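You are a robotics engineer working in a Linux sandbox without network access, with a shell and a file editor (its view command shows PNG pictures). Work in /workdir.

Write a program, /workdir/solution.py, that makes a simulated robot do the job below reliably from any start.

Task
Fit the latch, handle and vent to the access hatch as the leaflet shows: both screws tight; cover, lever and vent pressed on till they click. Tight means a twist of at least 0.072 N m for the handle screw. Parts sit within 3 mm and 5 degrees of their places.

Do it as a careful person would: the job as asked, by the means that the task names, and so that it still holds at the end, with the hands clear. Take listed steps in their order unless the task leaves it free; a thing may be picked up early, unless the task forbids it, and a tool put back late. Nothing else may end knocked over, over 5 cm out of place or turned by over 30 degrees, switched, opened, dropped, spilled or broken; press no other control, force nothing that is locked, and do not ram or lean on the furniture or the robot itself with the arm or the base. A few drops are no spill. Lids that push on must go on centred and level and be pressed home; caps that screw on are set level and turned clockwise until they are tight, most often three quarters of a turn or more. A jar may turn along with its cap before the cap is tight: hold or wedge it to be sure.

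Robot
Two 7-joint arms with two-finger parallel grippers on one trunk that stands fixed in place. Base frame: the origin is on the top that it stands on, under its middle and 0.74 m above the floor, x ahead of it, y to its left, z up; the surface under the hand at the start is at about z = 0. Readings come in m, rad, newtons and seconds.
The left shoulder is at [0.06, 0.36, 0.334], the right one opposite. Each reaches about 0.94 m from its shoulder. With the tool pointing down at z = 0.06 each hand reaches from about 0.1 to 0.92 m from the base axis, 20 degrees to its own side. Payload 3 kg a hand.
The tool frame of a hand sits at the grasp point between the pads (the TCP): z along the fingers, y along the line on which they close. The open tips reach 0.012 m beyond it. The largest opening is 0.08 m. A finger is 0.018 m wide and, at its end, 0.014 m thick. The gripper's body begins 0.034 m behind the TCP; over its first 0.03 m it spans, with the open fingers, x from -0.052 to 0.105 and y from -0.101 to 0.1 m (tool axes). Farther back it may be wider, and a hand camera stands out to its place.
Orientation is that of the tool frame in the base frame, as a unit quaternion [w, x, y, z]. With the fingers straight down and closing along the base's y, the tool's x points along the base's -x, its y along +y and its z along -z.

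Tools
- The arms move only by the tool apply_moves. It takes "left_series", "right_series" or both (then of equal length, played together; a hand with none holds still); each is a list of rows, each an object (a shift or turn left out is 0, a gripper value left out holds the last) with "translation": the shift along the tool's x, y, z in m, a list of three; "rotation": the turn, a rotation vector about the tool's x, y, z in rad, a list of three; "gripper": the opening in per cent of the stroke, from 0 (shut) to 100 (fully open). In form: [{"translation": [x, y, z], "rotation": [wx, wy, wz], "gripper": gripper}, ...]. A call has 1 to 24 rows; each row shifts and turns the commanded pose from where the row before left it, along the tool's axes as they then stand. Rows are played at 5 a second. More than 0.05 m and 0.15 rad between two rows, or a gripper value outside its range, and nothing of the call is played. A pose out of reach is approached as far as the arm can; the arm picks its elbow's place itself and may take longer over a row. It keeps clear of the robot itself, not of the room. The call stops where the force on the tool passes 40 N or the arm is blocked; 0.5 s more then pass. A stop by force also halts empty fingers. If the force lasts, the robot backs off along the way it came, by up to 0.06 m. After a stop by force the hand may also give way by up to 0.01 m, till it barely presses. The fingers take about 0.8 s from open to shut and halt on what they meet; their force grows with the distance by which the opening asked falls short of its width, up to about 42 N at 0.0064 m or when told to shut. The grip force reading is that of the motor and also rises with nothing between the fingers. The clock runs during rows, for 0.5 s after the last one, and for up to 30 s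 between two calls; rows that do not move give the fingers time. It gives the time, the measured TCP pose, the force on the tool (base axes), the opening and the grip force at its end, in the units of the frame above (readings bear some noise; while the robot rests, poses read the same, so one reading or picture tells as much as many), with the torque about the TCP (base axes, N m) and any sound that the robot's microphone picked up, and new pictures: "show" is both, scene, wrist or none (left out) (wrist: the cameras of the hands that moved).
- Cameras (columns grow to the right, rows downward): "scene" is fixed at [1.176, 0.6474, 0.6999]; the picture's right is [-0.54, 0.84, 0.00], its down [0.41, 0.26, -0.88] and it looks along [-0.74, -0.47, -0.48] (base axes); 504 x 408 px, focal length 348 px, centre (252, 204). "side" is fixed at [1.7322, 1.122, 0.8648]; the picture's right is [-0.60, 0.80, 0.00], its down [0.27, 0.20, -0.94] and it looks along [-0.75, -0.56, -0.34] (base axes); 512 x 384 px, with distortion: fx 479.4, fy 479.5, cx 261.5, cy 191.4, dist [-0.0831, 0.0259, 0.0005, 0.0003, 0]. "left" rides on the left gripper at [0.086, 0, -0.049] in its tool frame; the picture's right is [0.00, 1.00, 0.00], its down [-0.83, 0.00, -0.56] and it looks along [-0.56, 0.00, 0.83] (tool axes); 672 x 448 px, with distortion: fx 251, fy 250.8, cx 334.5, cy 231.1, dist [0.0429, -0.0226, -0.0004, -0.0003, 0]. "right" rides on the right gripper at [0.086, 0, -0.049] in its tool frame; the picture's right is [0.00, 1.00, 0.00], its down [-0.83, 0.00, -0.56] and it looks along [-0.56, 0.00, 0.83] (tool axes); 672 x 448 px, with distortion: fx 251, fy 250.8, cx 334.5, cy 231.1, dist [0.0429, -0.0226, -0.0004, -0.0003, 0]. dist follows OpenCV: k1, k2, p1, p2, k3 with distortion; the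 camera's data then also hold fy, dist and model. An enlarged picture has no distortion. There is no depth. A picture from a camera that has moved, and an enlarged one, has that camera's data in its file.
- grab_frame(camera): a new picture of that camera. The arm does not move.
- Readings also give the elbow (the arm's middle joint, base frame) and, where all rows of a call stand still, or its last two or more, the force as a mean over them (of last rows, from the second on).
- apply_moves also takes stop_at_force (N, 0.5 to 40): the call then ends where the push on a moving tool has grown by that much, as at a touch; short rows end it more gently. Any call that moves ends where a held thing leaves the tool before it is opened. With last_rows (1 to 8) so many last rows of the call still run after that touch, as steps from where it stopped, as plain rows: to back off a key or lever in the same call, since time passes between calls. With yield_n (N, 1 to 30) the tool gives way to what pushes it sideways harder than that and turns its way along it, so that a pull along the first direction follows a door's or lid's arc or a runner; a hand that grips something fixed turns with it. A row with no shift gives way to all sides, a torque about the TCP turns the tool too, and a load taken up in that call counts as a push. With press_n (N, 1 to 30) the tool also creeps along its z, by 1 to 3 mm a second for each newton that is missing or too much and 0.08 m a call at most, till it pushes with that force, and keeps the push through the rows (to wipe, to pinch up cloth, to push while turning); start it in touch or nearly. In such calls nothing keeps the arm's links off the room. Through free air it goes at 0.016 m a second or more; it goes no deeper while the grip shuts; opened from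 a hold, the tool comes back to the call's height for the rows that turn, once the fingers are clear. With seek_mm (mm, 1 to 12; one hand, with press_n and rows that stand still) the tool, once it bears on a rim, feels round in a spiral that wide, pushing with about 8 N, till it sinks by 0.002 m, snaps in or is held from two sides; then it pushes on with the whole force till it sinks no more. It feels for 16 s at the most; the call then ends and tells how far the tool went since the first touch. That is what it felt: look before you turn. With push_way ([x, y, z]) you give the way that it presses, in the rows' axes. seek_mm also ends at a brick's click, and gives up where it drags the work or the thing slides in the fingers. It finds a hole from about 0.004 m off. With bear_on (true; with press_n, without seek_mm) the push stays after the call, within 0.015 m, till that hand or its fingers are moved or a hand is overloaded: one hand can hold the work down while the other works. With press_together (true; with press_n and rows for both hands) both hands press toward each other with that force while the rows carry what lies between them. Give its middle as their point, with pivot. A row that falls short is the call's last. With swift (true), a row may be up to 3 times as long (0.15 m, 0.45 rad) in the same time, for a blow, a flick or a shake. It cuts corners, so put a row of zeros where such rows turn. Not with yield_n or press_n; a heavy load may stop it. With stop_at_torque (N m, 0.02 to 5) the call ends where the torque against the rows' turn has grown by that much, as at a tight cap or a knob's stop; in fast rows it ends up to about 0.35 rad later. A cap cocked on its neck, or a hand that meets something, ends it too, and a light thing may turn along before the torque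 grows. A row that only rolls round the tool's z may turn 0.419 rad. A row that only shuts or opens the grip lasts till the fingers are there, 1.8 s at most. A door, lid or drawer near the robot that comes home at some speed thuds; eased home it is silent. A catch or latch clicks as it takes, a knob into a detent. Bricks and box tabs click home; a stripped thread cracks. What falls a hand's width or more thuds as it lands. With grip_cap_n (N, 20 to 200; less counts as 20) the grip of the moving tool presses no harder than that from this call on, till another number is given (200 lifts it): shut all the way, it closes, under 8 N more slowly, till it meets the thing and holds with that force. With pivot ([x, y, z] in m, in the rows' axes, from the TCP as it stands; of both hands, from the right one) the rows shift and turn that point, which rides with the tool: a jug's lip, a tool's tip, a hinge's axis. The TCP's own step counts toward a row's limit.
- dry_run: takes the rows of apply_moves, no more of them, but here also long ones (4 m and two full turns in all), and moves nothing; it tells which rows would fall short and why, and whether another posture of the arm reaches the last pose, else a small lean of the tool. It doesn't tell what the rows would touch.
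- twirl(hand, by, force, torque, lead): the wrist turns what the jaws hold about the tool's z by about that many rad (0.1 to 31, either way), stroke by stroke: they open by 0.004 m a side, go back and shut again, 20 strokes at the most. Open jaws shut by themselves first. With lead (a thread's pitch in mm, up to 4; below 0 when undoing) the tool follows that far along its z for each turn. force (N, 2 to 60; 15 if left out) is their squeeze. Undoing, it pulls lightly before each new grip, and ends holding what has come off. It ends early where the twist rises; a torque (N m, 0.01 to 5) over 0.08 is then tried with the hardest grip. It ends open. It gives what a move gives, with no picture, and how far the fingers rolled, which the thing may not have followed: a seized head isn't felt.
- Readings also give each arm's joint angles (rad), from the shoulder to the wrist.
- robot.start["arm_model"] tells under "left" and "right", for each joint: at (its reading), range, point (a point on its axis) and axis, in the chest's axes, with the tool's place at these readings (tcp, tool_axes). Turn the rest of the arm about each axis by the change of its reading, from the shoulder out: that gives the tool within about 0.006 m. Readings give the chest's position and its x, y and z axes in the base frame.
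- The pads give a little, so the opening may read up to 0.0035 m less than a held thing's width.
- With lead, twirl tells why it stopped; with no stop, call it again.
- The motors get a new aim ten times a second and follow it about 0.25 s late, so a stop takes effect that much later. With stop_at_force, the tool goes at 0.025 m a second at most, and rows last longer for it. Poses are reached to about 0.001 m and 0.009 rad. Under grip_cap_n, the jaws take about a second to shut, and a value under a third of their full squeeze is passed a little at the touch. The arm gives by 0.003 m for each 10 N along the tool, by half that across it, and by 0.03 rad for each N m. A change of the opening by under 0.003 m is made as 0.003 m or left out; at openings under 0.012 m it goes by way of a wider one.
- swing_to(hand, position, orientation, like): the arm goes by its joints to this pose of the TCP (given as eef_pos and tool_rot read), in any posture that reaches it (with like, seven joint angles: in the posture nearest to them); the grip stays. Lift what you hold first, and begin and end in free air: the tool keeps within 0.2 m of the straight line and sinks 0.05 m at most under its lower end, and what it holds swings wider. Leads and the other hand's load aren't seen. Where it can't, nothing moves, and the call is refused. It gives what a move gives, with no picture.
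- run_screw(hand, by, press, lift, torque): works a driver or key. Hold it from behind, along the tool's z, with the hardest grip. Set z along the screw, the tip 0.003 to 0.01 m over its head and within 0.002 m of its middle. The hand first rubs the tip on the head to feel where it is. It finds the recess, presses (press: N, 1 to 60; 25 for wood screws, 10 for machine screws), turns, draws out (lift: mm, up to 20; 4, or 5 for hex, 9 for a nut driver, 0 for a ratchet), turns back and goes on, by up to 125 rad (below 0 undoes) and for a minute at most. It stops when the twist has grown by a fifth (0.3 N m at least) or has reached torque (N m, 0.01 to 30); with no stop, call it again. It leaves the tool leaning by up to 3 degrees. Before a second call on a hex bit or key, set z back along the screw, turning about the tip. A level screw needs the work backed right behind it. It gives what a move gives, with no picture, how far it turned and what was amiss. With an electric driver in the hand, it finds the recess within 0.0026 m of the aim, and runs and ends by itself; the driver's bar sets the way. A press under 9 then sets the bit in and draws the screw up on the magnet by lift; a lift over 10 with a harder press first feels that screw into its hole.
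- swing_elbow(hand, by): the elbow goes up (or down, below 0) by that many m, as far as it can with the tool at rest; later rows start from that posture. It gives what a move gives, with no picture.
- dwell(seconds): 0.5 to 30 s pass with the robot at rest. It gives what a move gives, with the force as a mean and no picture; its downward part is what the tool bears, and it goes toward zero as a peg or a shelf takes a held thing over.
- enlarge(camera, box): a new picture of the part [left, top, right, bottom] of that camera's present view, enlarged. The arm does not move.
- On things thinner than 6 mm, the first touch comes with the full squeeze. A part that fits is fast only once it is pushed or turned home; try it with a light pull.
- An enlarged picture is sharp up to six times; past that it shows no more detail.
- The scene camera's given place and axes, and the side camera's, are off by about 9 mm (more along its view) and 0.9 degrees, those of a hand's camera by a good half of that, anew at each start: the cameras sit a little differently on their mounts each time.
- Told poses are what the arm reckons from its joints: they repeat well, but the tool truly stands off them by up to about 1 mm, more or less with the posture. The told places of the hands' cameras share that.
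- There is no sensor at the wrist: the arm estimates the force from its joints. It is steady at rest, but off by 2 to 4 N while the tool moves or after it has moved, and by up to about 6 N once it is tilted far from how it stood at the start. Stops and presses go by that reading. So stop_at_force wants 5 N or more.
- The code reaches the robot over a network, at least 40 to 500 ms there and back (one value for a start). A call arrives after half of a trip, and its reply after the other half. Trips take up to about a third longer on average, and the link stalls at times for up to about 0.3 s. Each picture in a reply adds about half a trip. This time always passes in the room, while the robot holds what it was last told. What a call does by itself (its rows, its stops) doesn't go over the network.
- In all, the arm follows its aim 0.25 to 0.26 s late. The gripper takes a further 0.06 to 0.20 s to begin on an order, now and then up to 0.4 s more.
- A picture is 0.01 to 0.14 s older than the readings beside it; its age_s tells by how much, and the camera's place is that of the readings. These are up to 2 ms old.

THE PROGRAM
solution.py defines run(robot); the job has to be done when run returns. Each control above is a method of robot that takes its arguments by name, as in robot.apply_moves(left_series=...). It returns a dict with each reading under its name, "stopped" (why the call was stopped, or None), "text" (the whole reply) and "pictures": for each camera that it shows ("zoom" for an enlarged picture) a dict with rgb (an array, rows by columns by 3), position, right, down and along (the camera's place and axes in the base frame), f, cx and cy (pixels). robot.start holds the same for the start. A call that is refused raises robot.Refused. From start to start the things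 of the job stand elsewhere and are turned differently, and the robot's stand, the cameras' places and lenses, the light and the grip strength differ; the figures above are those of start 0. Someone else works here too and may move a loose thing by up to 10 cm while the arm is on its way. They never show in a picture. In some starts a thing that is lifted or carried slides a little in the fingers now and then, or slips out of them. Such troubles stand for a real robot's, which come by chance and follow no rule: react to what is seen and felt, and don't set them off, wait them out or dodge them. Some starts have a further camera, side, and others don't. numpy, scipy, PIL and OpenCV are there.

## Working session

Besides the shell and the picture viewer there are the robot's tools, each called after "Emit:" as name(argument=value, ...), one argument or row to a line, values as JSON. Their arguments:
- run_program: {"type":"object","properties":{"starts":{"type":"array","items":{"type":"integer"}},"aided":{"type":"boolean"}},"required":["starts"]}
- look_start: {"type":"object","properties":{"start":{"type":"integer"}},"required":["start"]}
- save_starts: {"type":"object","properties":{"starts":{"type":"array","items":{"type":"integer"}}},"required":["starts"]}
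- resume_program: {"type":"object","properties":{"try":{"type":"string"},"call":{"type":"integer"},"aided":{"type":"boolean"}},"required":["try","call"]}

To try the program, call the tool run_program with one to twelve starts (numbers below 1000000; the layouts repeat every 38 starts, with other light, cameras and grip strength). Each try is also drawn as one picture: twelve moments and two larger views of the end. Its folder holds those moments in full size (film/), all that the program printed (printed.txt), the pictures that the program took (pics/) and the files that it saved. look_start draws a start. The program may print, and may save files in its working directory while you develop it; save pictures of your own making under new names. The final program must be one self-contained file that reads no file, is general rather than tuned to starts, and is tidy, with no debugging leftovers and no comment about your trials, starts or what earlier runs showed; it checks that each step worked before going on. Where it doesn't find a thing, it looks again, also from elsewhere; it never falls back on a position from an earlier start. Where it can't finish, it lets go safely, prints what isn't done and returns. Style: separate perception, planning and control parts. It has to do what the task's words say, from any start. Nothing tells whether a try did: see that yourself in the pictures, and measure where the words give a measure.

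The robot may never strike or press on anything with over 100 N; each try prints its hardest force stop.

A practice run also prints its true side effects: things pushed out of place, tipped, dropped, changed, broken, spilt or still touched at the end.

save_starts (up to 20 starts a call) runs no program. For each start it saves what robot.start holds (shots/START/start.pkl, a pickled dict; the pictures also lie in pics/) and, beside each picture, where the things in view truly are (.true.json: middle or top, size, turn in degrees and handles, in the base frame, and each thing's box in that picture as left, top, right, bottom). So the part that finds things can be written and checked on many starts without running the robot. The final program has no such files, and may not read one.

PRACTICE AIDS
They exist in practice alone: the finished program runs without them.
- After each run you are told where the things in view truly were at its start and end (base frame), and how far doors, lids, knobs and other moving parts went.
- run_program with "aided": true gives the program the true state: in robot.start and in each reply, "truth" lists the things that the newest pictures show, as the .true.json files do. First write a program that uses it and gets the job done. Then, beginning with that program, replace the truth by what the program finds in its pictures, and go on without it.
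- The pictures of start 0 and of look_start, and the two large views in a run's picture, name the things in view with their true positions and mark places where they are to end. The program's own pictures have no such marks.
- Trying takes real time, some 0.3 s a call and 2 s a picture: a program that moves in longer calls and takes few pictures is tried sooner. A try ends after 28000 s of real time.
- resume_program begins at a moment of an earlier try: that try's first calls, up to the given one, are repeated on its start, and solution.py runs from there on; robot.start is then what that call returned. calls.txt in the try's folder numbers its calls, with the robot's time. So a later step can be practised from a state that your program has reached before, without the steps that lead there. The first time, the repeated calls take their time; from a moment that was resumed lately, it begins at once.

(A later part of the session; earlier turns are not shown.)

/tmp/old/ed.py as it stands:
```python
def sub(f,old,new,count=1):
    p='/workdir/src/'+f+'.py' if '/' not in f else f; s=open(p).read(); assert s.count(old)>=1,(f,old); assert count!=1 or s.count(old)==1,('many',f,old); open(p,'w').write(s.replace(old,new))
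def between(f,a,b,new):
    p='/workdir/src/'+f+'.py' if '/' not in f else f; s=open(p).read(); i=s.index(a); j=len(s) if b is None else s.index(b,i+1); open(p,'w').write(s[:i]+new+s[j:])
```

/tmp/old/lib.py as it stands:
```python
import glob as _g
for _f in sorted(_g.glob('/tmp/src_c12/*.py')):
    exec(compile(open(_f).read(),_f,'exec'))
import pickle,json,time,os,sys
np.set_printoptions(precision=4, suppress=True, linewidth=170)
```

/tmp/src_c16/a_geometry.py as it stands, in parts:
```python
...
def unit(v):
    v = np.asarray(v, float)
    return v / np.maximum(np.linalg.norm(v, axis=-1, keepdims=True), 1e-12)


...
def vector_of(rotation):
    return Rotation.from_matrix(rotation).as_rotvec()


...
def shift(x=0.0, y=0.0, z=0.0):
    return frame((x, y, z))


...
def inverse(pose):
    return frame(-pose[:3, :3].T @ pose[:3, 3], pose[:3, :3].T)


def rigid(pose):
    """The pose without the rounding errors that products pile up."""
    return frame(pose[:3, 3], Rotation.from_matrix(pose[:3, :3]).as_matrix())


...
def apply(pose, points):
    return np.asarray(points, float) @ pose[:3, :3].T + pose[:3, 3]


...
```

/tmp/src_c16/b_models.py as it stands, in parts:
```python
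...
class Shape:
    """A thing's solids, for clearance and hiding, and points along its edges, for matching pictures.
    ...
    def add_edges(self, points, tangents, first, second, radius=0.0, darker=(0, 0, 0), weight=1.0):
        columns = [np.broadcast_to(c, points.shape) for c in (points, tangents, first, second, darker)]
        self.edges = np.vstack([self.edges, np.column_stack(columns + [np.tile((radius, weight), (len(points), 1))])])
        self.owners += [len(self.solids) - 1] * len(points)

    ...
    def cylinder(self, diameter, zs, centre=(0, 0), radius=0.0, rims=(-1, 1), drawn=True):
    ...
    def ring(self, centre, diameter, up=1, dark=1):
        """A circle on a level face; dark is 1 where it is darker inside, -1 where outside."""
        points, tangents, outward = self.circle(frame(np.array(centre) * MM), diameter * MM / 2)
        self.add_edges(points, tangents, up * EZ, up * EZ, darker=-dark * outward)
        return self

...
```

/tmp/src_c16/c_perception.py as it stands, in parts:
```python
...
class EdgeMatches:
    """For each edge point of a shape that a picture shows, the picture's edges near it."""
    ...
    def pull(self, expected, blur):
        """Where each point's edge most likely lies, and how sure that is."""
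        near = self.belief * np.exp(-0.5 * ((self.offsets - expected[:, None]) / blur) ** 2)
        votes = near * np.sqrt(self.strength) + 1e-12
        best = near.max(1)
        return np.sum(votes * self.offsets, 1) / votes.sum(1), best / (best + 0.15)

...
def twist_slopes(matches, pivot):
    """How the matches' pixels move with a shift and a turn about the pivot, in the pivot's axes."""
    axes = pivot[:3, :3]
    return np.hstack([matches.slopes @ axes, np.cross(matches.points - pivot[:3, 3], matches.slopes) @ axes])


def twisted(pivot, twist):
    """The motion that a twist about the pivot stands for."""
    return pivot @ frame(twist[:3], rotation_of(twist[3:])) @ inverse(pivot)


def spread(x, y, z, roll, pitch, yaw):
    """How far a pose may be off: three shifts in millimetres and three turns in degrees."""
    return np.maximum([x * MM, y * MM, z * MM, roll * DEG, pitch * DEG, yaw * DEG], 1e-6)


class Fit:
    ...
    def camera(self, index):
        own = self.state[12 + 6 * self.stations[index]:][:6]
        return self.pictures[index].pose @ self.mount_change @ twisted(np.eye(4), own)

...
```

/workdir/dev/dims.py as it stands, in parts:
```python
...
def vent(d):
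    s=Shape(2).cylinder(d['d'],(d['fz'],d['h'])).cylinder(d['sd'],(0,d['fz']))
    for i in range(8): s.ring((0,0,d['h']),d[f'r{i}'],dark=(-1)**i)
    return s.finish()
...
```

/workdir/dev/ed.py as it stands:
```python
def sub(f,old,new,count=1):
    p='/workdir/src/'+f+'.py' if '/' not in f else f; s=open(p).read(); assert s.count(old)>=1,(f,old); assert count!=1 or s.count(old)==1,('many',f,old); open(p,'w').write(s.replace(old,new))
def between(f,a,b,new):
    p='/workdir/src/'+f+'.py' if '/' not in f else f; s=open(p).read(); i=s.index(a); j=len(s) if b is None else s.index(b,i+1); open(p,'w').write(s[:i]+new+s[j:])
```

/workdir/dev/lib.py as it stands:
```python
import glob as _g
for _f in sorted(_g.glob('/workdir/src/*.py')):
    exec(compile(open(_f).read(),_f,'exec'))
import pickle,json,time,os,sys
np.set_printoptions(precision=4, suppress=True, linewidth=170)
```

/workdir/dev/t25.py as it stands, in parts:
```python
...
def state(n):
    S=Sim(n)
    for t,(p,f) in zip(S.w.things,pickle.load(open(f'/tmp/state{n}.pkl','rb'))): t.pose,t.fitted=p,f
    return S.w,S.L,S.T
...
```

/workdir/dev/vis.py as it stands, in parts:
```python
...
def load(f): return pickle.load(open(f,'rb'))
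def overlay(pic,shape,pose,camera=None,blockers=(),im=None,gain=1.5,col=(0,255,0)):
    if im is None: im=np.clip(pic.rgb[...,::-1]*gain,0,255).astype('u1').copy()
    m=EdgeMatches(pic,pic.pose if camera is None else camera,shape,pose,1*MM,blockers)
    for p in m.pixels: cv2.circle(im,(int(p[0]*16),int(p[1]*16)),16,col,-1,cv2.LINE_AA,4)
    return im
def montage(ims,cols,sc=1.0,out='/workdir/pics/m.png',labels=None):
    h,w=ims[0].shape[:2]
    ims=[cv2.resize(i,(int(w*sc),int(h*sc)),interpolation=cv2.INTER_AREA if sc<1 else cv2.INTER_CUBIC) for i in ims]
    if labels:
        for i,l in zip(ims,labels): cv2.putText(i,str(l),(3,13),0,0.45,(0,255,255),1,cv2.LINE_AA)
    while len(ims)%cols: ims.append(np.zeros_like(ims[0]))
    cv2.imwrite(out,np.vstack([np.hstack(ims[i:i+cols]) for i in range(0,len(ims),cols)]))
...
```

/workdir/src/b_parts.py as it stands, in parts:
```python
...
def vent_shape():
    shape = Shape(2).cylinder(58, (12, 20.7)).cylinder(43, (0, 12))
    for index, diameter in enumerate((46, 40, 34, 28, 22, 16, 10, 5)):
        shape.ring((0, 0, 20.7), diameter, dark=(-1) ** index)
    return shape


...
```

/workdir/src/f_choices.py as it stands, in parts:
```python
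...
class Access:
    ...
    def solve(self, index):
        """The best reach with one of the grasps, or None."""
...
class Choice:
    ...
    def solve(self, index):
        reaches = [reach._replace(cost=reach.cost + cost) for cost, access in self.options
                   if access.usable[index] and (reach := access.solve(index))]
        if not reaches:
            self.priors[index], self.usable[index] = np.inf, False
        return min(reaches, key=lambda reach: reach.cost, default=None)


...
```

```bash
cd /workdir/dev; grep -n "HELD_SPREAD\|LYING_SPREAD =\|NUDGED_SPREAD =" -A3 ../src/c_search.py | head -30; sed -n 1,40p vis.py; sed -n 1,12p t76.py
```

```text
340:LYING_SPREAD = spread(2, 2, 0.2, 0.3, 0.3, 4)
341-PROPPED_SPREAD = spread(5, 5, 5, 14, 14, 7)
342-STANDING_SPREAD = spread(2, 2, 0.5, 2, 2, 8)
343-DROOPING_SPREAD = spread(1, 1, 1.5, 2, 2, 3)
--
347:NUDGED_SPREAD = spread(2, 2, 1, 5, 3, 8)
348-SLID_SPREAD = spread(5, 0.5, 5, 3, 12, 3)
349:HELD_SPREAD = collections.defaultdict(lambda: spread(1, 0.3, 0.7, 0.5, 1, 1), {
350-    LEVER: spread(1, 0.4, 1, 2, 2, 2), SPINDLE: spread(1, 0.3, 0.7, 1, 2, 2)})
351-
352-
from lib import *
def load(f): return pickle.load(open(f,'rb'))
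def overlay(pic,shape,pose,camera=None,blockers=(),im=None,gain=1.5,col=(0,255,0)):
    if im is None: im=np.clip(pic.rgb[...,::-1]*gain,0,255).astype('u1').copy()
    m=EdgeMatches(pic,pic.pose if camera is None else camera,shape,pose,1*MM,blockers)
    for p in m.pixels: cv2.circle(im,(int(p[0]*16),int(p[1]*16)),16,col,-1,cv2.LINE_AA,4)
    return im
def montage(ims,cols,sc=1.0,out='/workdir/pics/m.png',labels=None):
    h,w=ims[0].shape[:2]
    ims=[cv2.resize(i,(int(w*sc),int(h*sc)),interpolation=cv2.INTER_AREA if sc<1 else cv2.INTER_CUBIC) for i in ims]
    if labels:
        for i,l in zip(ims,labels): cv2.putText(i,str(l),(3,13),0,0.45,(0,255,255),1,cv2.LINE_AA)
    while len(ims)%cols: ims.append(np.zeros_like(ims[0]))
    cv2.imwrite(out,np.vstack([np.hstack(ims[i:i+cols]) for i in range(0,len(ims),cols)]))
def show(T): return (T[:3,3]*1000).round(2), (vector_of(T[:3,:3])/DEG).round(2)
from h import *
def replies(d):
    out={}; f=open(d+'/log.pkl','rb')
    while True:
        try: n,name,k,r=pickle.load(f); out[n]=(name,k,r)
        except EOFError: return out
def near(job,r,side,without=()):
    H=[h.hand for h in job.pair if h.hand.side==side][0]
    for h in job.pair: h.hand.read(r)
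    w=job.world; sp=H.space(None,without); O=sp.obstacles
    print('tcp',(H.pose[:3,3]/MM).round(),'z',H.pose[:3,2].round(2),'y',H.pose[:3,1].round(2),'open %.0f'%(H.opening/MM),'J',H.joints.round(2),'armgap %.0f'%(sp.arm_gaps(H.joints[None])[0]/MM),'F',H.force.round(1),'M',np.round(r[side+'_ft_torque'],2))
    res=[]
```

```bash
cd /workdir/dev; export OMP_NUM_THREADS=1; cat > t96.py <<'E'
from t76 import *
from vis import *
D=pickle.load(open('/tmp/vent.pkl','rb'))
ims=[]
for n,P,Hd,T,sv in D:
    f=Fit(P,VENT.shape,sv,LYING_SPREAD,4*MM)
    e=inverse(T)@f.pose
    g=Fit([Hd],VENT.shape,Hd.tool@e,HELD_SPREAD[VENT],2.5*MM,pivot=Hd.tool)
    m=inverse(Hd.tool)@g.pose
    top=np.array([0,0,.0207])
    print(n,'%.2f %.2f'%(f.score,g.score),'exp top',(apply(e,top)/MM).round(2),'meas',(apply(m,top)/MM).round(2),'st',(g.state[:3]/MM).round(2),(g.state[3:6]/DEG).round(2))
    if len(ims)<2:
        ims.append(overlay(Hd,VENT.shape,g.pose,gain=1.6))
        ims.append(overlay(P[2],VENT.shape,f.pose,gain=1.6))
montage(ims,2,1.5)
print(Hd.rgb.shape)
E
python3 t96.py
```

```text
125 0.91 0.81 exp top [ 0.2  -0.65  2.82] meas [-0.86 -0.    3.02] st [-1.03  0.64  0.2 ] [-0.06 -0.53  0.01]
127 0.89 0.81 exp top [0.21 0.24 2.86] meas [-0.27 -0.01  3.24] st [-0.45 -0.25  0.38] [ 0.03 -0.55 -0.01]
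132 0.89 0.83 exp top [-0.57 -0.33  3.73] meas [-1.35  0.02  3.45] st [-0.75  0.35 -0.27] [-0.01 -0.41 -0.04]
133 0.89 0.81 exp top [ 0.25 -0.47  3.06] meas [-0.07  0.26  3.1 ] st [-0.3   0.73  0.04] [ 0.14 -0.33  0.04]
130 0.88 0.82 exp top [0.1  0.13 2.94] meas [-0.49  0.02  2.98] st [-0.57 -0.12  0.04] [-0.22 -0.44 -0.01]
167 0.90 0.83 exp top [ 0.75 -0.6   2.77] meas [-0.33 -0.04  2.73] st [-1.05  0.55 -0.05] [-0.12 -0.65  0.07]
172 0.33 0.00 exp top [  3.79 780.47 486.23] meas [  3.79 780.47 486.23] st [0. 0. 0.] [0. 0. 0.]
174 0.87 0.77 exp top [-0.11 -0.19  3.45] meas [-0.71  0.15  3.59] st [-0.56  0.34  0.13] [-0.02 -0.62 -0.01]
183 0.91 0.81 exp top [-0.11  0.    3.32] meas [-1.05  0.3   3.46] st [-0.91  0.3   0.14] [ 0.09 -0.58 -0.  ]
216 0.90 0.83 exp top [0.13 0.01 3.39] meas [-0.69  0.39  3.59] st [-0.79  0.39  0.2 ] [ 0.09 -0.46  0.01]
218 0.91 0.79 exp top [ 0.33 -0.04  3.15] meas [-0.92 -0.06  3.08] st [-1.22 -0.01 -0.08] [ 0.11 -0.55  0.  ]
220 0.90 0.83 exp top [-0.45  0.55  3.22] meas [-1.29  0.25  3.06] st [-0.83 -0.29 -0.16] [ 0.07 -0.36  0.03]
222 0.90 0.78 exp top [0.15 0.63 3.25] meas [-0.91  0.08  3.26] st [-1.04 -0.53 -0.  ] [ 0.29 -0.36  0.  ]
223 0.89 0.81 exp top [ 0.57 -0.04  3.49] meas [-0.19  0.15  3.31] st [-0.72  0.19 -0.18] [ 0.09 -0.66  0.03]
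224 0.89 0.80 exp top [0.03 0.14 3.55] meas [-1.    0.    3.62] st [-1.   -0.14  0.07] [ 0.05 -0.62  0.  ]
249 0.89 0.83 exp top [-0.09 -0.07  3.52] meas [-1.    0.51  3.61] st [-0.88  0.57  0.09] [-0.21 -0.43 -0.02]
253 0.90 0.82 exp top [-0.48 -0.02  2.87] meas [-1.62 -0.21  2.56] st [-1.11 -0.18 -0.31] [-0.04 -0.51  0.01]
261 0.90 0.82 exp top [0.25 0.61 3.01] meas [-0.52  0.16  3.19] st [-0.74 -0.45  0.18] [ 0.09 -0.57 -0.01]
264 0.92 0.92 exp top [ 1.85 -1.    5.22] meas [ 1.72 -0.07  5.22] st [-0.1   0.9  -0.03] [-0.21 -0.49  0.35]
265 0.91 0.81 exp top [ 0.31 -0.31  3.24] meas [-0.77  0.41  3.24] st [-1.05  0.72 -0.01] [-0.02 -0.58  0.04]
(448, 672, 3)
```

View /workdir/pics/m.png

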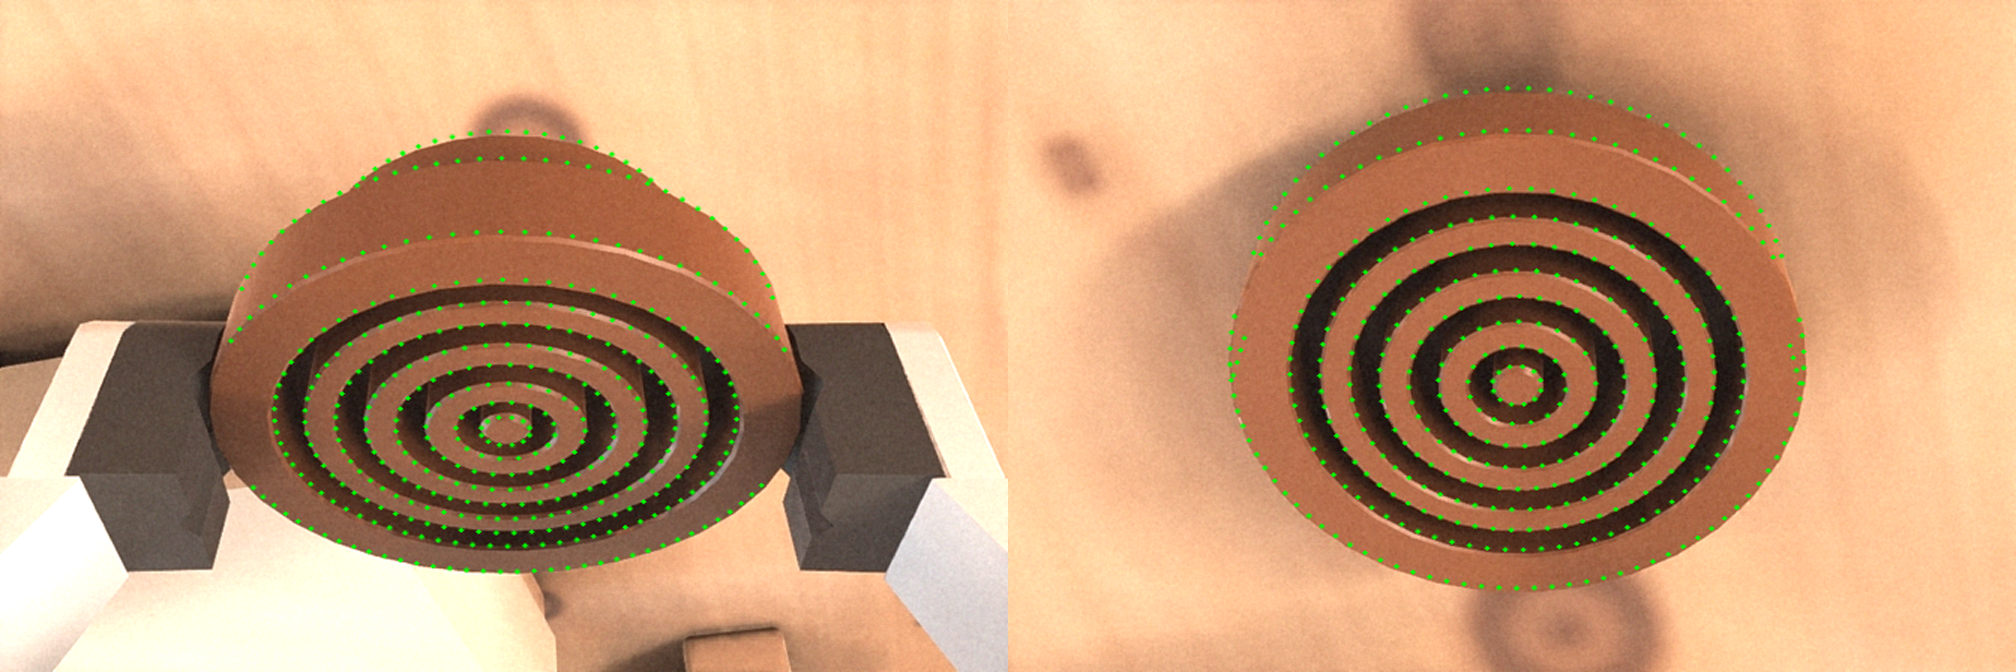

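```bash
cd /workdir/dev; export OMP_NUM_THREADS=1; cat > t97.py <<'E'
from t76 import *
from vis import *
D=[d for d in pickle.load(open('/tmp/vent.pkl','rb')) if d[0] not in('172','264')]
C=np.array([(58,20.7),(58,12),(43,0)]+[(d,20.7) for d in (46,40,34,28,22,16,10,5)],float)
def circle(i):
    s=Shape(2).cylinder(C[1,0]-.1,(C[1,1],C[0,1]-.1),drawn=False).cylinder(C[2,0]-.1,(C[2,1],12),drawn=False)
    d,z=C[i]
    if i<3:
        p,t,o=s.circle(shift(z=z*MM),d*MM/2); s.add_edges(p,t,o,EZ if i==0 else -EZ)
    else: s.ring((0,0,z),d,dark=(-1)**(i-3))
    return s
items=[]
for n,P,Hd,T,sv in D:
    f=Fit(P,VENT.shape,sv,LYING_SPREAD,4*MM)
    e=inverse(T)@f.pose
    g=Fit([Hd],VENT.shape,Hd.tool@e,HELD_SPREAD[VENT],2.5*MM,pivot=Hd.tool)
    for k,p in enumerate(P): items.append([n,'L',p,f.camera(k),f.pose,f.pose.copy()])
    items.append([n,'H',Hd,Hd.pose,g.pose,Hd.tool@e])
for it in range(7):
    nC=2*len(C); N=nC+6*len(items); A=np.zeros((N,N)); b=np.zeros(N); res={}
    for j,(n,k,p,cam,pose,prior) in enumerate(items):
        sl=slice(nC+6*j,nC+6*j+6); piv=prior
        cur=inverse(prior)@pose; x0=np.r_[cur[:3,3],vector_of(cur[:3,:3])]
        sp=spread(.5,.5,.4,.15,.15,.01) if k=='L' else spread(.7,.7,.4,.25,.25,.01)
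        A[sl,sl]+=np.diag(sp**-2.); b[sl]-=sp**-2.*x0
        for i in range(len(C)):
            m=EdgeMatches(p,cam,circle(i),pose,1*MM,())
            if len(m.points)<3: continue
            w=max((.5 if it<3 else .25)*MM*m.scale,1.)
            t,s=m.pull(np.zeros(len(m.points)),w)
            loc=apply(inverse(pose),m.points); o=unit(loc*(1,1,0))@pose[:3,:3].T
            rows=np.zeros((len(t),N)); rows[:,2*i]=np.sum(m.slopes*o,1)*MM/2; rows[:,2*i+1]=m.slopes@pose[:3,2]*MM
            rows[:,sl]=twist_slopes(m,pose)
            W=s*m.weights/ (0.7**2)*.15
            A+=rows.T@(rows*W[:,None]); b+=rows.T@(W*t)
            res.setdefault((k,i),[]).append(np.sqrt(np.sum(W*t*t)/W.sum())/m.scale/MM)
    A[:nC,:nC]+=np.eye(nC)*1.0
    x=np.linalg.solve(A,b); C+=x[:nC].reshape(-1,2)
    for j,I in enumerate(items): I[4]=rigid(twisted(I[4],x[nC+6*j:][:6])@I[4])
print(C.round(2).tolist()); print(np.sqrt(np.diag(np.linalg.inv(A))[:nC]).round(2))
for k in 'LH': print(k,[round(np.mean(res.get((k,i),[0])),2) for i in range(len(C))])
E=[]
for n,k,p,cam,pose,prior in items:
    if k=='H':
        a,b_=inverse(p.tool)@pose,inverse(p.tool)@prior
        E.append(np.r_[(apply(a,[0,0,.016])-apply(b_,[0,0,.016]))/MM,vector_of(a[:3,:3]@b_[:3,:3].T)/DEG])
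print(np.mean(E,0).round(2),np.std(E,0).round(2))
E
time python3 t97.py
```

```text
[[57.86, 21.25], [57.91, 12.57], [44.08, 1.84], [45.88, 21.22], [40.09, 20.72], [33.87, 20.71], [28.11, 20.72], [21.85, 20.72], [16.11, 20.71], [9.82, 20.72], [5.11, 20.48]]
[0.04 0.08 0.04 0.09 0.22 0.17 0.03 0.08 0.03 0.08 0.02 0.08 0.02 0.08 0.02 0.08 0.02 0.08 0.02 0.08 0.03 0.08]
L [np.float64(0.08), np.float64(0.07), np.float64(0.05), np.float64(0.05), np.float64(0.05), np.float64(0.04), np.float64(0.04), np.float64(0.04), np.float64(0.04), np.float64(0.03), np.float64(0.03)]
H [np.float64(0.09), np.float64(0.09), np.float64(0.03), np.float64(0.09), np.float64(0.07), np.float64(0.08), np.float64(0.07), np.float64(0.08), np.float64(0.07), np.float64(0.07), np.float64(0.08)]
[-0.14  0.16 -0.2   0.03 -0.07  0.  ] [0.24 0.42 0.17 0.14 0.08 0.  ]
real	0m8.634s
user	0m8.487s
sys	0m0.140s
```

```bash
cd /workdir/dev; export OMP_NUM_THREADS=1; python3 - <<'E'
from ed import *
sub('b_parts','''    shape = Shape(2).cylinder(58, (12, 20.7)).cylinder(43, (0, 12))
    for index, diameter in enumerate((46, 40, 34, 28, 22, 16, 10, 5)):
        shape.ring((0, 0, 20.7), diameter, dark=(-1) ** index)
    return shape
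''','''    shape = Shape(2).cylinder(57.9, (12.4, 21.1)).cylinder(44, (1.7, 12.4)).cylinder(41, (0, 2), drawn=False)
    for index, diameter in enumerate((40.1, 33.9, 28.1, 21.9, 16.1, 9.9)):
        shape.ring((0, 0, 20.57), diameter, dark=-(-1) ** index)
    return shape.ring((0, 0, 21.1), 45.9).ring((0, 0, 20.35), 5.1, dark=-1)
''')
E
python3 t96.py; grep -n "VENT" ../src/[c-j]*.py
```

```text
125 0.95 0.94 exp top [ 0.28 -0.66  2.77] meas [-0.07  0.01  2.62] st [-0.35  0.67 -0.16] [-0.07 -0.11  0.03]
127 0.95 0.94 exp top [0.34 0.24 2.81] meas [ 0.47 -0.08  2.89] st [ 0.14 -0.33  0.08] [-0.03 -0.24 -0.02]
132 0.94 0.88 exp top [-0.52 -0.35  3.71] meas [-0.66  0.    3.06] st [-0.14  0.35 -0.65] [-0.11  0.   -0.04]
133 0.95 0.90 exp top [ 0.4  -0.5   2.99] meas [0.64 0.25 2.78] st [ 0.25  0.76 -0.21] [ 0.16 -0.18  0.06]
130 0.94 0.92 exp top [0.21 0.17 2.88] meas [0.16 0.02 2.69] st [-0.03 -0.16 -0.19] [-0.25 -0.4  -0.01]
167 0.96 0.94 exp top [ 0.87 -0.61  2.72] meas [ 0.38 -0.    2.35] st [-0.48  0.6  -0.37] [-0.06 -0.2   0.1 ]
172 0.33 0.00 exp top [  3.69 780.47 486.19] meas [  3.69 780.47 486.19] st [0. 0. 0.] [0. 0. 0.]
174 0.93 0.91 exp top [ 0.03 -0.21  3.4 ] meas [0.07 0.16 3.2 ] st [ 0.06  0.37 -0.21] [ 0.01 -0.24  0.  ]
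183 0.96 0.95 exp top [-0.03 -0.01  3.27] meas [-0.27  0.3   3.08] st [-0.23  0.31 -0.2 ] [ 0.05 -0.22 -0.  ]
216 0.95 0.95 exp top [0.25 0.03 3.34] meas [-0.01  0.39  3.2 ] st [-0.25  0.37 -0.13] [ 0.09 -0.08  0.02]
218 0.96 0.94 exp top [ 0.41 -0.05  3.11] meas [-0.12 -0.02  2.68] st [-0.52  0.04 -0.43] [ 0.06 -0.15  0.  ]
220 0.96 0.92 exp top [-0.38  0.56  3.18] meas [-0.71  0.3   2.9 ] st [-0.31 -0.25 -0.28] [ 0.12 -0.43  0.02]
222 0.94 0.92 exp top [0.22 0.61 3.22] meas [-0.22  0.07  3.02] st [-0.43 -0.53 -0.2 ] [ 0.15 -0.18 -0.02]
223 0.95 0.95 exp top [ 0.71 -0.04  3.43] meas [0.7  0.14 2.89] st [-0.    0.18 -0.54] [ 0.02 -0.18  0.02]
224 0.94 0.92 exp top [0.11 0.12 3.51] meas [-0.4  -0.01  3.33] st [-0.48 -0.13 -0.17] [ 0.03 -0.4  -0.  ]
249 0.94 0.92 exp top [-0.06 -0.09  3.48] meas [-0.27  0.51  3.31] st [-0.2   0.57 -0.17] [-0.47 -0.21 -0.01]
253 0.95 0.92 exp top [-0.43 -0.06  2.83] meas [-0.88 -0.22  2.34] st [-0.43 -0.17 -0.49] [-0.19 -0.45  0.01]
261 0.96 0.94 exp top [0.38 0.64 2.95] meas [0.17 0.19 2.8 ] st [-0.2  -0.45 -0.15] [ 0.05 -0.18 -0.03]
264 0.96 0.96 exp top [ 1.9  -1.08  5.21] meas [ 1.9  -0.09  5.08] st [-0.    0.96 -0.14] [-0.23 -0.05  0.37]
265 0.96 0.94 exp top [ 0.45 -0.33  3.19] meas [0.01 0.38 2.82] st [-0.43  0.71 -0.36] [ 0.12 -0.22  0.06]
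(448, 672, 3)
../src/f_moves.py:136:    for (x, y), up, step in itertools.product(spots, kind.ups, range(1 if kind in (VENT, CASSETTE) else 12)):
../src/f_moves.py:155:            for step in range(1 if kind in (VENT, CASSETTE) else 8):
../src/f_moves.py:251:    for part in (part for part in world.parts if not part.fitted and part.kind in (LATCH, COVER, VENT)):
../src/h_sight.py:93:        order = (VENT, COVER, PLATE, LATCH, CASSETTE, LEVER, SPINDLE, SCREW)
../src/h_sight.py:117:        detail = (level_points(pose @ VENT_AXIS, (-0.03, 0.065), (-0.075, 0.03), HATCH_TOP) if riders
../src/i_handling.py:31:        hand.grip(self.GENTLE if kind in (COVER, VENT) else self.FIRM)
../src/j_job.py:10:           COVER: (5, 7), LEVER: (12, 7), VENT: (8, 10)}
../src/j_job.py:11:FITTED = {**ENTERED, LATCH: (1.5, 5), CASSETTE: (2.5, 8), COVER: (1.5, 3), LEVER: (2, 4), VENT: (1.5, 3)}
../src/j_job.py:22:    PRESSED = {CASSETTE: (11.5 * MM, 17 * MM), COVER: (14.8 * MM, 30 * MM), VENT: (20.7 * MM, 20 * MM)}
../src/j_job.py:89:        if kind in (COVER, LEVER, VENT) and (kind is LEVER or part.presses > 1) and not self.has_snapped():
../src/j_job.py:95:        elif kind in (COVER, VENT) or kind is CASSETTE and is_there and not self.sits(part, pose, FITTED):
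../src/j_job.py:225:        if part.kind in (COVER, LEVER, VENT) and not self.has_snapped():
```

```bash
cd /workdir; cat src/j_job.py
```

```text
# ======================================================================================
# The job
# ======================================================================================

# How many millimetres short of home a part may be, and how many degrees askew: once it has entered
# its seat and only has to be pushed on, and when it is fitted. A screw is fitted when it stands in its hole.
ENTERED = {LATCH: (35, 7), SPINDLE: (5, 7), CASSETTE: (11, 25), PLATE: (1.5, 4), SCREW: (8, 6.5),
           COVER: (5, 7), LEVER: (12, 7), VENT: (8, 10)}
FITTED = {**ENTERED, LATCH: (1.5, 5), CASSETTE: (2.5, 8), COVER: (1.5, 3), LEVER: (2, 4), VENT: (1.5, 3)}
SCREWED_DOWN = {SCREW: (2.5, 12)}


class Job:
    ATTEMPTS = 14
    SNAP_FORCES = (20, 31, 37)
    SCREW_TORQUE = 0.12
    # How many millimetres aside a part is aimed, try by try.
    AIMS = np.array([(0, 0), (0, 0), (0.9, 0), (-0.9, 0), (0, 0.9), (0, -0.9), (1.3, 1.3), (-1.3, -1.3), (1.3, -1.3), (-1.3, 1.3)])
    # For the parts that the fingertips press: the height to press at, and the opening to do it with.
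    PRESSED = {CASSETTE: (11.5 * MM, 17 * MM), COVER: (14.8 * MM, 30 * MM), VENT: (20.7 * MM, 20 * MM)}

    def __init__(self, robot):
        self.robot, self.world = robot, World()
        self.pair = [Handling(Hand(robot, side, self.world)) for side in ("right", "left")]
        self.handling = self.pair[0]
        self.cramps = 0

    @property
    def hand(self):
        return self.handling.hand

    @property
    def sight(self):
        return self.handling.sight

    def steps(self):
        fitting = [(f"fit the {part.name}", functools.partial(self.fit, part)) for part in self.world.parts]
        cover = [part.kind for part in self.world.parts].index(COVER)
        return [("find the hatch and the parts", self.get_ready), *fitting[:cover],
                ("tighten the screws", self.tighten_screws), *fitting[cover:]]

    def get_ready(self):
        world = self.world
        world.bench = look_for_bench([handling.hand for handling in self.pair[::-1]])
        world.driver.pose = world.bench @ DRIVER_IN_HOLDER
        poses = [world.bench @ frame((x, y, 0.25), downward(0)) for x in (0, 0.25, 0.5) for y in (0, 0.1, 0.2)]
        self.pair.sort(key=lambda handling: sum(len(handling.hand.arm.postures(pose)) > 0 for pose in poses))
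        idle, self.handling = self.pair
        idle.rest()
        self.sight.survey()

    # Sharing the work between the hands

    def roles(self):
        """The helping and the working hand. They swap after every second time that the work was cramped."""
        return self.pair[::-1] if self.cramps // 2 % 2 else self.pair

    def use(self, handling):
        if handling is not self.handling:
            self.handling.rest()
            self.handling = handling
        if not self.sight.is_calibrated:
            self.sight.calibrate()

    def give_driver(self, holder):
        """Sees to it that the driver is in that hand, or else in its holder."""
        for handling in self.pair:
            if handling.held is self.world.driver and handling is not holder:
                self.use(handling)
                self.return_driver()
        if holder is not None and holder.held is not self.world.driver:
            self.use(holder)
            self.take_driver()

    def arrange_for_fitting(self):
        """Where the work was cramped, the helping hand holds the tall driver out of the way."""
        helper, worker = self.roles()
        self.give_driver(helper if self.cramps % 2 or helper.held is self.world.driver else None)
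        self.use(worker)

    # Fitting a part

    def fit(self, part):
        self.arrange_for_fitting()
        kind, pose = part.kind, self.look_at_seat(part)
        is_there = self.sits(part, pose, ENTERED)
        if kind in (COVER, LEVER, VENT) and (kind is LEVER or part.presses > 1) and not self.has_snapped():
            is_there = False
        if not is_there and not any(self.deliver(part) for _ in range(5)):
            raise Trouble(f"the {part.name} can't be held the right way")
        if kind is LATCH:
            self.push_latch(part)
        elif kind in (COVER, VENT) or kind is CASSETTE and is_there and not self.sits(part, pose, FITTED):
            self.press(part)
        self.check(part)

    def has_snapped(self):
        return "snap" in self.world.sounds or "click" in self.world.sounds

    def sits(self, part, pose, limits):
        """Whether a part at that pose is in its seat, within the limits."""
        if pose is None:
            return False
        aside, out, angle = misfit(self.world, part, pose)
        return aside < 2.2 * MM and out < limits[part.kind][0] * MM and angle < limits[part.kind][1] * DEG

    def look_at_seat(self, part):
        """The pose of a part that may be at its seat, if it is seen there."""
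        if part.taken_from is None or self.handling.held is part or not may_be_at_seat(self.world, part):
            return None
        part.pose = self.sight.inspect(part)
        part.last_place = place_of(self.world.hatch.pose @ part.seat.home) if part.pose is None else None
        return part.pose

    def deliver(self, part):
        """Brings a part to its seat and lets go. Tells False if that takes a new plan or another grip."""
        hand, reach = self.hand, self.handling.fetch(part)
        self.world.sounds, part.presses = "", 0
        try:
            self.insert(part, reach)
        except Slid:
            hand.get_clear()
            return False
        is_lever = part.kind is LEVER
        if is_lever and holds_neck(inverse(hand.load[1])) and self.sits(part, hand.pose @ hand.load[1], ENTERED):
            self.snap_on(self.world.hatch.pose @ part.seat.home @ inverse(hand.load[1]))
        self.handling.let_go(reach.opening, [inverse(reach.tool) @ pose for pose in reach.out])
        return not is_lever or self.has_snapped()

    def align(self, part):
        """Measures the part in the fingers, and the seat from the same place."""
        world = self.world
        seat = apply(release_pose(world, part), part.kind.corners).mean(0)
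        size = (-0.035, 0.035) if part.kind is SCREW else (-0.055, 0.055)
        self.sight.measure_load(part)
        picture = self.hand.zoom(level_points(frame(seat * (1, 1, 0)), size, size, HATCH_TOP))
        self.sight.refit_hatch([picture], seat, anchor_of(world, part))

    def insert(self, part, reach):
        """Brings the held part into its seat. After a miss it looks again and aims a little aside."""
        hand, world = self.hand, self.world
        reach = reach._replace(held=hand.load[1])
        goal = inverse(world.hatch.pose) @ reach.tool @ reach.held
        way = world.hatch.pose[:3, :3] @ part.seat.way
        across = axes_from(way, EY if abs(way[2]) else EZ)[:, :2] * MM

        def aim():
            self.align(part)
            tool = world.hatch.pose @ goal @ inverse(hand.load[1])
            if not still_serves(hand, part, reach, tool):
                raise Slid(f"the {part.name} has slid in the fingers")
            end = moved(tool, across @ self.AIMS[part.misses % len(self.AIMS)])
            hand.glide(moved(end, -way))
            return moved(end, -way), end

        hand.go(*reach.over[::-1], reach.tool, *reach.out, without=[part])
        aim()
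        for _ in self.AIMS:
            (start, end), held = aim(), hand.load[1]
            is_in = hand.feel_along(end, step=3 * MM) < 1.5 * MM or self.sits(part, hand.pose @ held, ENTERED)
            if is_in and part.kind is SCREW:
                # A screw that misses its hole swings in the fingers without any force to speak of.
                hand.glide(start, step=4 * MM)
                self.sight.measure_load(part)
                is_in = not has_shifted(SCREW, held, hand.load[1], 3 * MM) and hand.feel_along(end, step=3 * MM) < 1.5 * MM
            if is_in:
                return
            part.misses += 1
            hand.glide(start, step=8 * MM)
        raise Trouble(f"the {part.name} does not go into its seat")

    def push_latch(self, latch):
        """Pushes the latch home by its faceplate, with a finger on either side of the bolt."""
        hand, world = self.hand, self.world
        home = world.hatch.pose @ latch.seat.home
        out = max((inverse(home) @ latch.pose)[1, 3], 0) + 8 * MM
        hand.set_opening(24 * MM)
        ends = [home @ frame((0, 69 * MM, 13.5 * MM), downward(yaw)) for yaw in (90 * DEG, -90 * DEG)]
        paths = [[moved(end, home[:3, 1] * out + EZ * 0.05), moved(end, home[:3, 1] * out), end] for end in ends]
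        above, before, end = hand.go_to_any(cheapest(hand.space(without=[latch]), hand.joints, [(0, p) for p in paths], 2))
        if hand.feel_along(before) < 2 * MM:
            hand.feel_along(end, step=3 * MM)
            latch.pose = home
        hand.glide(before, above)

    def snap_on(self, tool):
        """Pushes down past a pose of the tool, harder each time, till a part is heard to snap on."""
        for force in self.SNAP_FORCES:
            self.hand.glide(moved(tool, -EZ * 20 * MM), step=1.2 * MM, stop_at_force=force)
            if self.has_snapped():
                break
        self.hand.glide(self.hand.pose)

    def press(self, part):
        """Presses a part down with the fingertips, one of them on its highest side."""
        hand, world = self.hand, self.world
        height, opening = self.PRESSED[part.kind]
        top = world.hatch.pose @ part.seat.home @ shift(z=height + Grasps.TIP)
        hand.set_opening(opening)
        tools = [frame(place_of(top), downward(yaw_of(top) + yaw)) for yaw in np.arange(12) * 30 * DEG]
        room = hand.space(without=[part]).hand_gaps([moved(tool, EZ * 3 * MM) for tool in tools])
        options = [(10 * abs(tool[:3, 0] @ part.pose[:3, 2]), [moved(tool, EZ * 0.05), tool])
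                   for tool, gap in zip(tools, room) if gap > 0.5 * MM]
        above, tool = hand.go_to_any(cheapest(hand.space(without=[part]), hand.joints, options, 3))
        part.presses += 1
        if part.kind is CASSETTE:
            hand.feel_along(tool, step=2 * MM)
        elif hand.feel_along(moved(tool, EZ * 2 * MM)) < 12 * MM:
            self.snap_on(tool)
        hand.glide(above)
        part.pose = seated_like(world, part, part.pose)

    def check(self, part):
        """Looks whether the part is at home in its seat."""
        pose = self.sight.inspect(part)
        if pose is None:
            raise Trouble(f"the {part.name} is not at its seat")
        part.pose = pose
        if not self.sits(part, pose, FITTED):
            aside, out, angle = misfit(self.world, part, pose)
            raise Trouble(f"the {part.name} is {aside / MM:.1f} mm beside its seat, {out / MM:.1f} mm out of it "
                          f"and {angle / DEG:.0f} degrees askew")
        if part.kind in (COVER, LEVER, VENT) and not self.has_snapped():
            raise Trouble(f"the {part.name} was not heard to snap on")
        part.pose, part.fitted = pose if part.kind is SCREW else seated_like(self.world, part, pose), True

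    # The screws

    def tighten_screws(self):
        """Drives each screw home, puts the driver back, and looks whether the heads are down."""
        screws = [part for part in self.world.parts if part.kind is SCREW]
        for screw in screws:
            if not screw.fitted:
                self.fit(screw)
        for screw in screws:
            if not screw.is_tight:
                self.drive(screw)
        self.give_driver(None)
        for screw in screws:
            pose = self.look_at_seat(screw)
            screw.fitted, screw.is_tight = self.sits(screw, pose, ENTERED), screw.is_tight and self.sits(screw, pose, SCREWED_DOWN)
        if not all(screw.is_tight for screw in screws):
            raise Trouble("a screw is not tight")

    def take_driver(self):
        hand, driver = self.hand, self.world.driver
        upright = self.world.bench @ DRIVER_IN_HOLDER
        points = apply(upright, DRIVER.corners)
        pictures = self.sight.views(points[points[:, 2] > 0.08], 0.22, 45 * DEG, 2, without=[driver])
        fit = self.sight.match(driver, pictures, [upright @ turn(EZ, yaw * DEG) for yaw in range(-80, 81, 20)],
                               spread(2, 2, 0.5, 2, 2, 8), 4 * MM, 2)
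        if fit.score < 0.55:
            raise Trouble("the driver is not in its holder")
        driver.pose = fit.pose
        from_behind = grasps_of(DRIVER).poses[:, 2, 2] < -0.999
        transfer = best_transfer(Access(hand, DRIVER, driver.pose, 20 * MM, [driver], -0.08 * EZ, wanted=from_behind))
        if not transfer:
            raise Cramped("the hand can't get at the driver")
        self.handling.take(driver, transfer[1])

    def drive(self, screw):
        """Sets the bit over a screw and runs it in, till the twist rises with the head down."""
        worker = self.roles()[1]
        self.give_driver(worker)
        self.use(worker)
        hand, world, driver = self.hand, self.world, self.world.driver

        def tool_at(yaw, height):
            return flat(*apply(screw.pose, SCREW_TOP) + EZ * height, yaw) @ inverse(hand.load[1])

        head, solids = apply(screw.pose, SCREW.corners), world.solids([screw])
        options = []
        for yaw in np.arange(12) * 30 * DEG:
            poses = [tool_at(yaw, 0.04), tool_at(yaw, -0.015)]
            if hand.space().hand_gaps(poses).min() > 15 * MM:
                options.append((3 * hidden(head, place_of(poses[1] @ hand.TOLD_MOUNT), solids).mean(), poses))
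        above = hand.go_to_any(cheapest(hand.space(), hand.joints, options, 3))[0]
        yaw = yaw_of(above @ hand.load[1])
        for height in (25 * MM, 14 * MM):
            self.sight.measure_load(driver)
            hand.glide(tool_at(yaw, height))
            if not self.sight.glance(screw, spread(1.5, 1.5, 0.3, 1, 1, 0), 0.55):
                hand.glide(above)
                screw.fitted = False
                raise Trouble(f"the {screw.name} is not where it was")
        hand.glide(tool_at(yaw, 5 * MM))
        reply = hand.read(self.robot.run_screw(hand=hand.side, by=120, press=10, lift=4, torque=self.SCREW_TORQUE))
        hand.aim, head_down = hand.pose, apply(world.hatch.pose @ screw.seat.home, SCREW_TOP)
        is_down = place_of(hand.pose @ hand.load[1])[2] < head_down[2] - 1.5 * MM
        hand.glide(moved(hand.pose, EZ * 0.045))
        # The hatch may have turned along in the end.
        self.sight.locate_hatch()
        screw.is_tight = "twist has grown" in (reply["stopped"] or "") and is_down
        screw.fitted = screw.is_tight
        if not screw.is_tight:
            raise Trouble(f"the {screw.name} did not get tight")
        screw.pose = seated_like(world, screw, screw.pose)

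    def return_driver(self):
        hand, world, driver = self.hand, self.world, self.world.driver
        self.sight.measure_load(driver)
        for yaw in (0, 12, -12, 22, -22, 45, -45, 90, -90, 135, -135, 180):
            upright = DRIVER_IN_HOLDER @ turn(EZ, yaw * DEG)
            transfer = plan_leaving(hand, driver, world.bench @ upright, -0.072 * EZ)
            if transfer:
                break
        else:
            raise Trouble("the driver can't be got to its holder")
        reach = transfer[1]
        hand.go(*reach.over[::-1], reach.tool, *reach.out, without=[driver])
        for x, y in 2 * MM * self.AIMS:
            self.sight.measure_load(driver)
            tool = world.bench @ shift(x, y) @ upright @ inverse(hand.load[1])
            hand.glide(moved(tool, EZ * 0.072))
            if hand.feel_along(tool) < 4 * MM:
                return self.handling.let_go(reach.opening, [inverse(reach.tool) @ pose for pose in reach.out])
            hand.glide(moved(tool, EZ * 0.075))
        raise Trouble("the driver does not go into its holder")

    # Going on after trouble

    def recover(self, attempt):
        """Gets the hand clear and brings what is known up to date, more thoroughly every other time."""
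        hand, handling = self.hand, self.handling
        handling.note_drop()
        hand.get_clear()
        if self.world.is_surveyed and self.sight.is_calibrated:
            self.sight.locate_hatch()
            if attempt % 2 and handling.held is None:
                self.sight.review()
            elif attempt % 2 and handling.held is not self.world.driver:
                handling.empty_hand()

    def insist(self, name, step):
        self.world.sounds, self.cramps = "", 0
        for attempt in range(self.ATTEMPTS):
            try:
                if attempt:
                    self.recover(attempt - 1)
                step()
                return True
            except Exception as trouble:
                print(f"Trouble while trying to {name}: {trouble}.")
                if isinstance(trouble, Cramped) or len(self.world.mishaps) > 2:
                    self.cramps += 1
                    self.world.mishaps.clear()
        return False

    def withdraw(self):
        """Leaves both hands empty and clear of everything."""
        self.handling.put_away()
        self.give_driver(None)
        self.hand.get_clear()

    def run(self):
        steps = self.steps()
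        while steps and self.insist(*steps[0]):
            steps.pop(0)
        if not self.insist("put everything down", self.withdraw):
            steps.append(("put everything down", self.withdraw))
        print("Not done: " + ", ".join(name for name, _ in steps) + "." if steps else "Done.")


def run(robot):
    Job(robot).run()
```

```bash
cd /workdir; ls runs | tail -12; d=runs/$(ls runs | tail -1); ls $d; head -c 900 $d/calls.txt; ls $d/pics | head -5; ls $d/pics | wc -l; df -h /workdir | tail -1; cat dev/rig.py
```

```text
037_start222
037_start223
037_start224
037_start225
038_start231
038_start249
038_start250
038_start253
038_start261
038_start262
038_start264
038_start265
calls.txt
film
film.png
log.pkl
log.txt
my
pics
printed.txt
solution.py
1 1.6 s apply_moves
2 3.0 s apply_moves
3 5.4 s swing_to
4 5.9 s grab_frame
5 10.4 s swing_to
6 10.8 s grab_frame
7 13.4 s swing_to
8 13.9 s grab_frame
9 17.0 s swing_to
10 17.4 s grab_frame
11 21.5 s swing_to
12 23.7 s swing_to
13 24.1 s enlarge
14 27.4 s swing_to
15 27.8 s enlarge
16 30.7 s swing_to
17 31.1 s enlarge
18 32.9 s swing_to
19 33.4 s enlarge
20 36.4 s swing_to
21 36.8 s enlarge
22 39.3 s swing_to
23 39.7 s enlarge
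24 45.9 s swing_to
25 46.3 s enlarge
26 48.5 s swing_to
27 49.0 s enlarge
28 51.8 s swing_to
29 54.3 s swing_to
30 57.5 s swing_to
31 57.9 s enlarge
32 60.2 s swing_to
33 60.6 s enlarge
34 66.6 s swing_to
35 67.1 s enlarge
36 69.8 s swing_to
37 70.2 s enlarge
38 73.1 s swing_to
39 74.6 s swing_to
40 75.0 s enlarge
41 77.1 s swing_to
42 79.9 s swing_to
43 80.3 s enlarge
44 83.8 s swing_to
45 84.2 s enlarge
46 97.4 s swing_to
47 97.8 s enlarge
48 101.1 s swing_to
49000_left.json
000_left.png
000_right.json
000_right.png
000_scene.json
426
/dev/vda        252G   14G   68G  17% /
# dev harness around the real job: logging, overlays, checkpoints
import lib
from h import *
STATE=dict(k=0,robot=None)
def f1(v): return '['+' '.join('%.1f'%x for x in v)+']'
def dshow(T): a,b=show(T); return f1(a)+f1(b)
import builtins
def both(*a,**k):
    with open('log.txt','a') as o: builtins.print(*a,file=o)
    if a[0].startswith(('Trouble','GAVE','END','Not done','Done')): builtins.print(*(str(x)[:110].replace('Trouble while trying to ','T ') for x in a))
import h
lib.print=h.print=print=both
def log(*a): print('  #%d t%.0f'%(STATE['robot'].n,STATE['robot'].last['t']),*a)
_bf=lib.best_fit
def bf(pictures,shape,poses,sp,reach,blockers,restarts=0,pivot=None,worth="merit"):
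    f=_bf(pictures,shape,poses,sp,reach,blockers,restarts,pivot,worth); fr=sys._getframe(1); who=fr.f_code.co_name
    if who=='match': who=fr.f_back.f_code.co_name
    if who=='best_of': who='measure_load'
    if who=='fits_at_seat': who='inspect'
    if who!='search_part':
        name=[k.name for k in vars(lib).values() if isinstance(k,Kind) and k.shape is shape]; name=name[0] if name else 'hole' if shape is SCREW_HOLE else 'plate'; STATE['k']+=1
        mid=apply(poses[0],shape.corners().mean(0)); P=frame(mid,pivot[:3,:3] if who=='measure_load' else None)
        log(f"{STATE['k']} {who} {name} s{f.score:.2f} sh{f.share:.2f} d",dshow(inverse(P)@f.pose@inverse(poses[0])@P))
        os.makedirs('my',exist_ok=True); ps=f.pictures[-2:]
        cv2.imwrite(f"my/{STATE['k']:03d}_{who}_{name}.jpg",np.hstack([overlay(p,shape,f.pose,f.camera(f.pictures.index(p)),blockers,gain=1.3) for p in ps]))
    return f
lib.best_fit=bf
def wrap_method(cls,name,before=None,after=None):
    f=getattr(cls,name)
    def g(self,*a,**k):
        if before: before(self,*a,**k)
        r=f(self,*a,**k)
        if after: after(self,r,*a,**k)
        return r
    setattr(cls,name,g)
lean=lambda T:np.arccos(min(1,-T[2,2]))/DEG
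wrap_method(Handling,'take',lambda s,t,r:log('TAKE',t.name,'lean %.0f'%lean(r.tool),'open %.0f'%(r.opening/MM),'nudged'*r.is_nudged,'tcp',f1(place_of(inverse(r.held))/MM)),lambda s,_,t,r:log('gap %.1f'%(s.hand.opening/MM)))
wrap_method(Handling,'let_go',lambda s,*a:log('LETGO',s.held.name,'lean %.0f'%lean(s.hand.pose),'F',f1(s.hand.force),'at',dshow(inverse(s.world.hatch.pose)@s.hand.pose@s.hand.load[1])))
wrap_method(Handling,'drag_hatch',lambda s,g:log('DRAG',dshow(inverse(s.world.bench)@s.world.hatch.pose),'->',dshow(inverse(s.world.bench)@g)))
wrap_method(Handling,'make_way',lambda s,p,at_seat:log('MAKEWAY',p.name,at_seat))
wrap_method(Handling,'rest',lambda s:log('REST',s.hand.side,s.held and s.held.name))
wrap_method(Sight,'calibrate',None,lambda s,*a:log('CALIB',s.hand.side,dshow(s.hand.mount)))
wrap_method(Handling,'park',lambda s,p,k:log('PARK',p.name))
wrap_method(Sight,'survey',None,lambda s,_:log('SURVEY',s.hand.side,'mount',dshow(s.hand.mount),'missing',[p.name for p in s.world.parts if p.pose is None]))
def rd(s,r,reply):
    if STATE['robot'] is None: return
    e=' | '.join(l for l in extra(reply).split(' | ') if l and not l.startswith(('stopped','the call','Enlarged','stops so far'))) if 'text' in reply else ''
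    if reply.get('stopped') or e and reply is not s.robot.start: log('REPLY',(reply.get('stopped') or '').replace('stopped in ','').replace('the force on the tool changed by as much','touch')[:60],e[:330],'z %.1f'%(s.pose[2,3]/MM),'F',f1(s.force))
wrap_method(Hand,'read',None,rd)
import traceback
def traced(f):
    def g(*a,**k):
        try: return f(*a,**k)
        except Trouble: raise
        except Exception as e:
            if 'Refused' not in type(e).__name__: print('Trouble BUG',traceback.format_exc()[-100:]); print('TRACE',traceback.format_exc())
            raise
    return g
for nm in ('get_ready','fit','tighten_screws','recover','withdraw'): setattr(Job,nm,traced(getattr(Job,nm)))
_si=lib.Slid.__init__
def si(s,*a): log('SLID',*a); _si(s,*a)
lib.Slid.__init__=si
def go(robot,ck=None,upto=None,patch=None):
    robot=Proxy(robot); t0=time.time()
    if ck: job,first,STATE['k']=restore(ck,robot)
    else: job,first=Job(robot),0
    STATE['robot']=robot
    if patch: patch(job)
    for i,(name,step) in list(enumerate(job.steps()))[first:upto]:
        print('STEP',i,name,'real %.0f'%(time.time()-t0))
        if not job.insist(name,step): print('GAVE UP',name); break
        checkpoint(str(i+1),robot,(job,i+1,STATE['k']))
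    job.insist('get clear',job.withdraw)
    print('END real %.0f'%(time.time()-t0),'calls',robot.n,'t',robot.last['t'])
    return job
```

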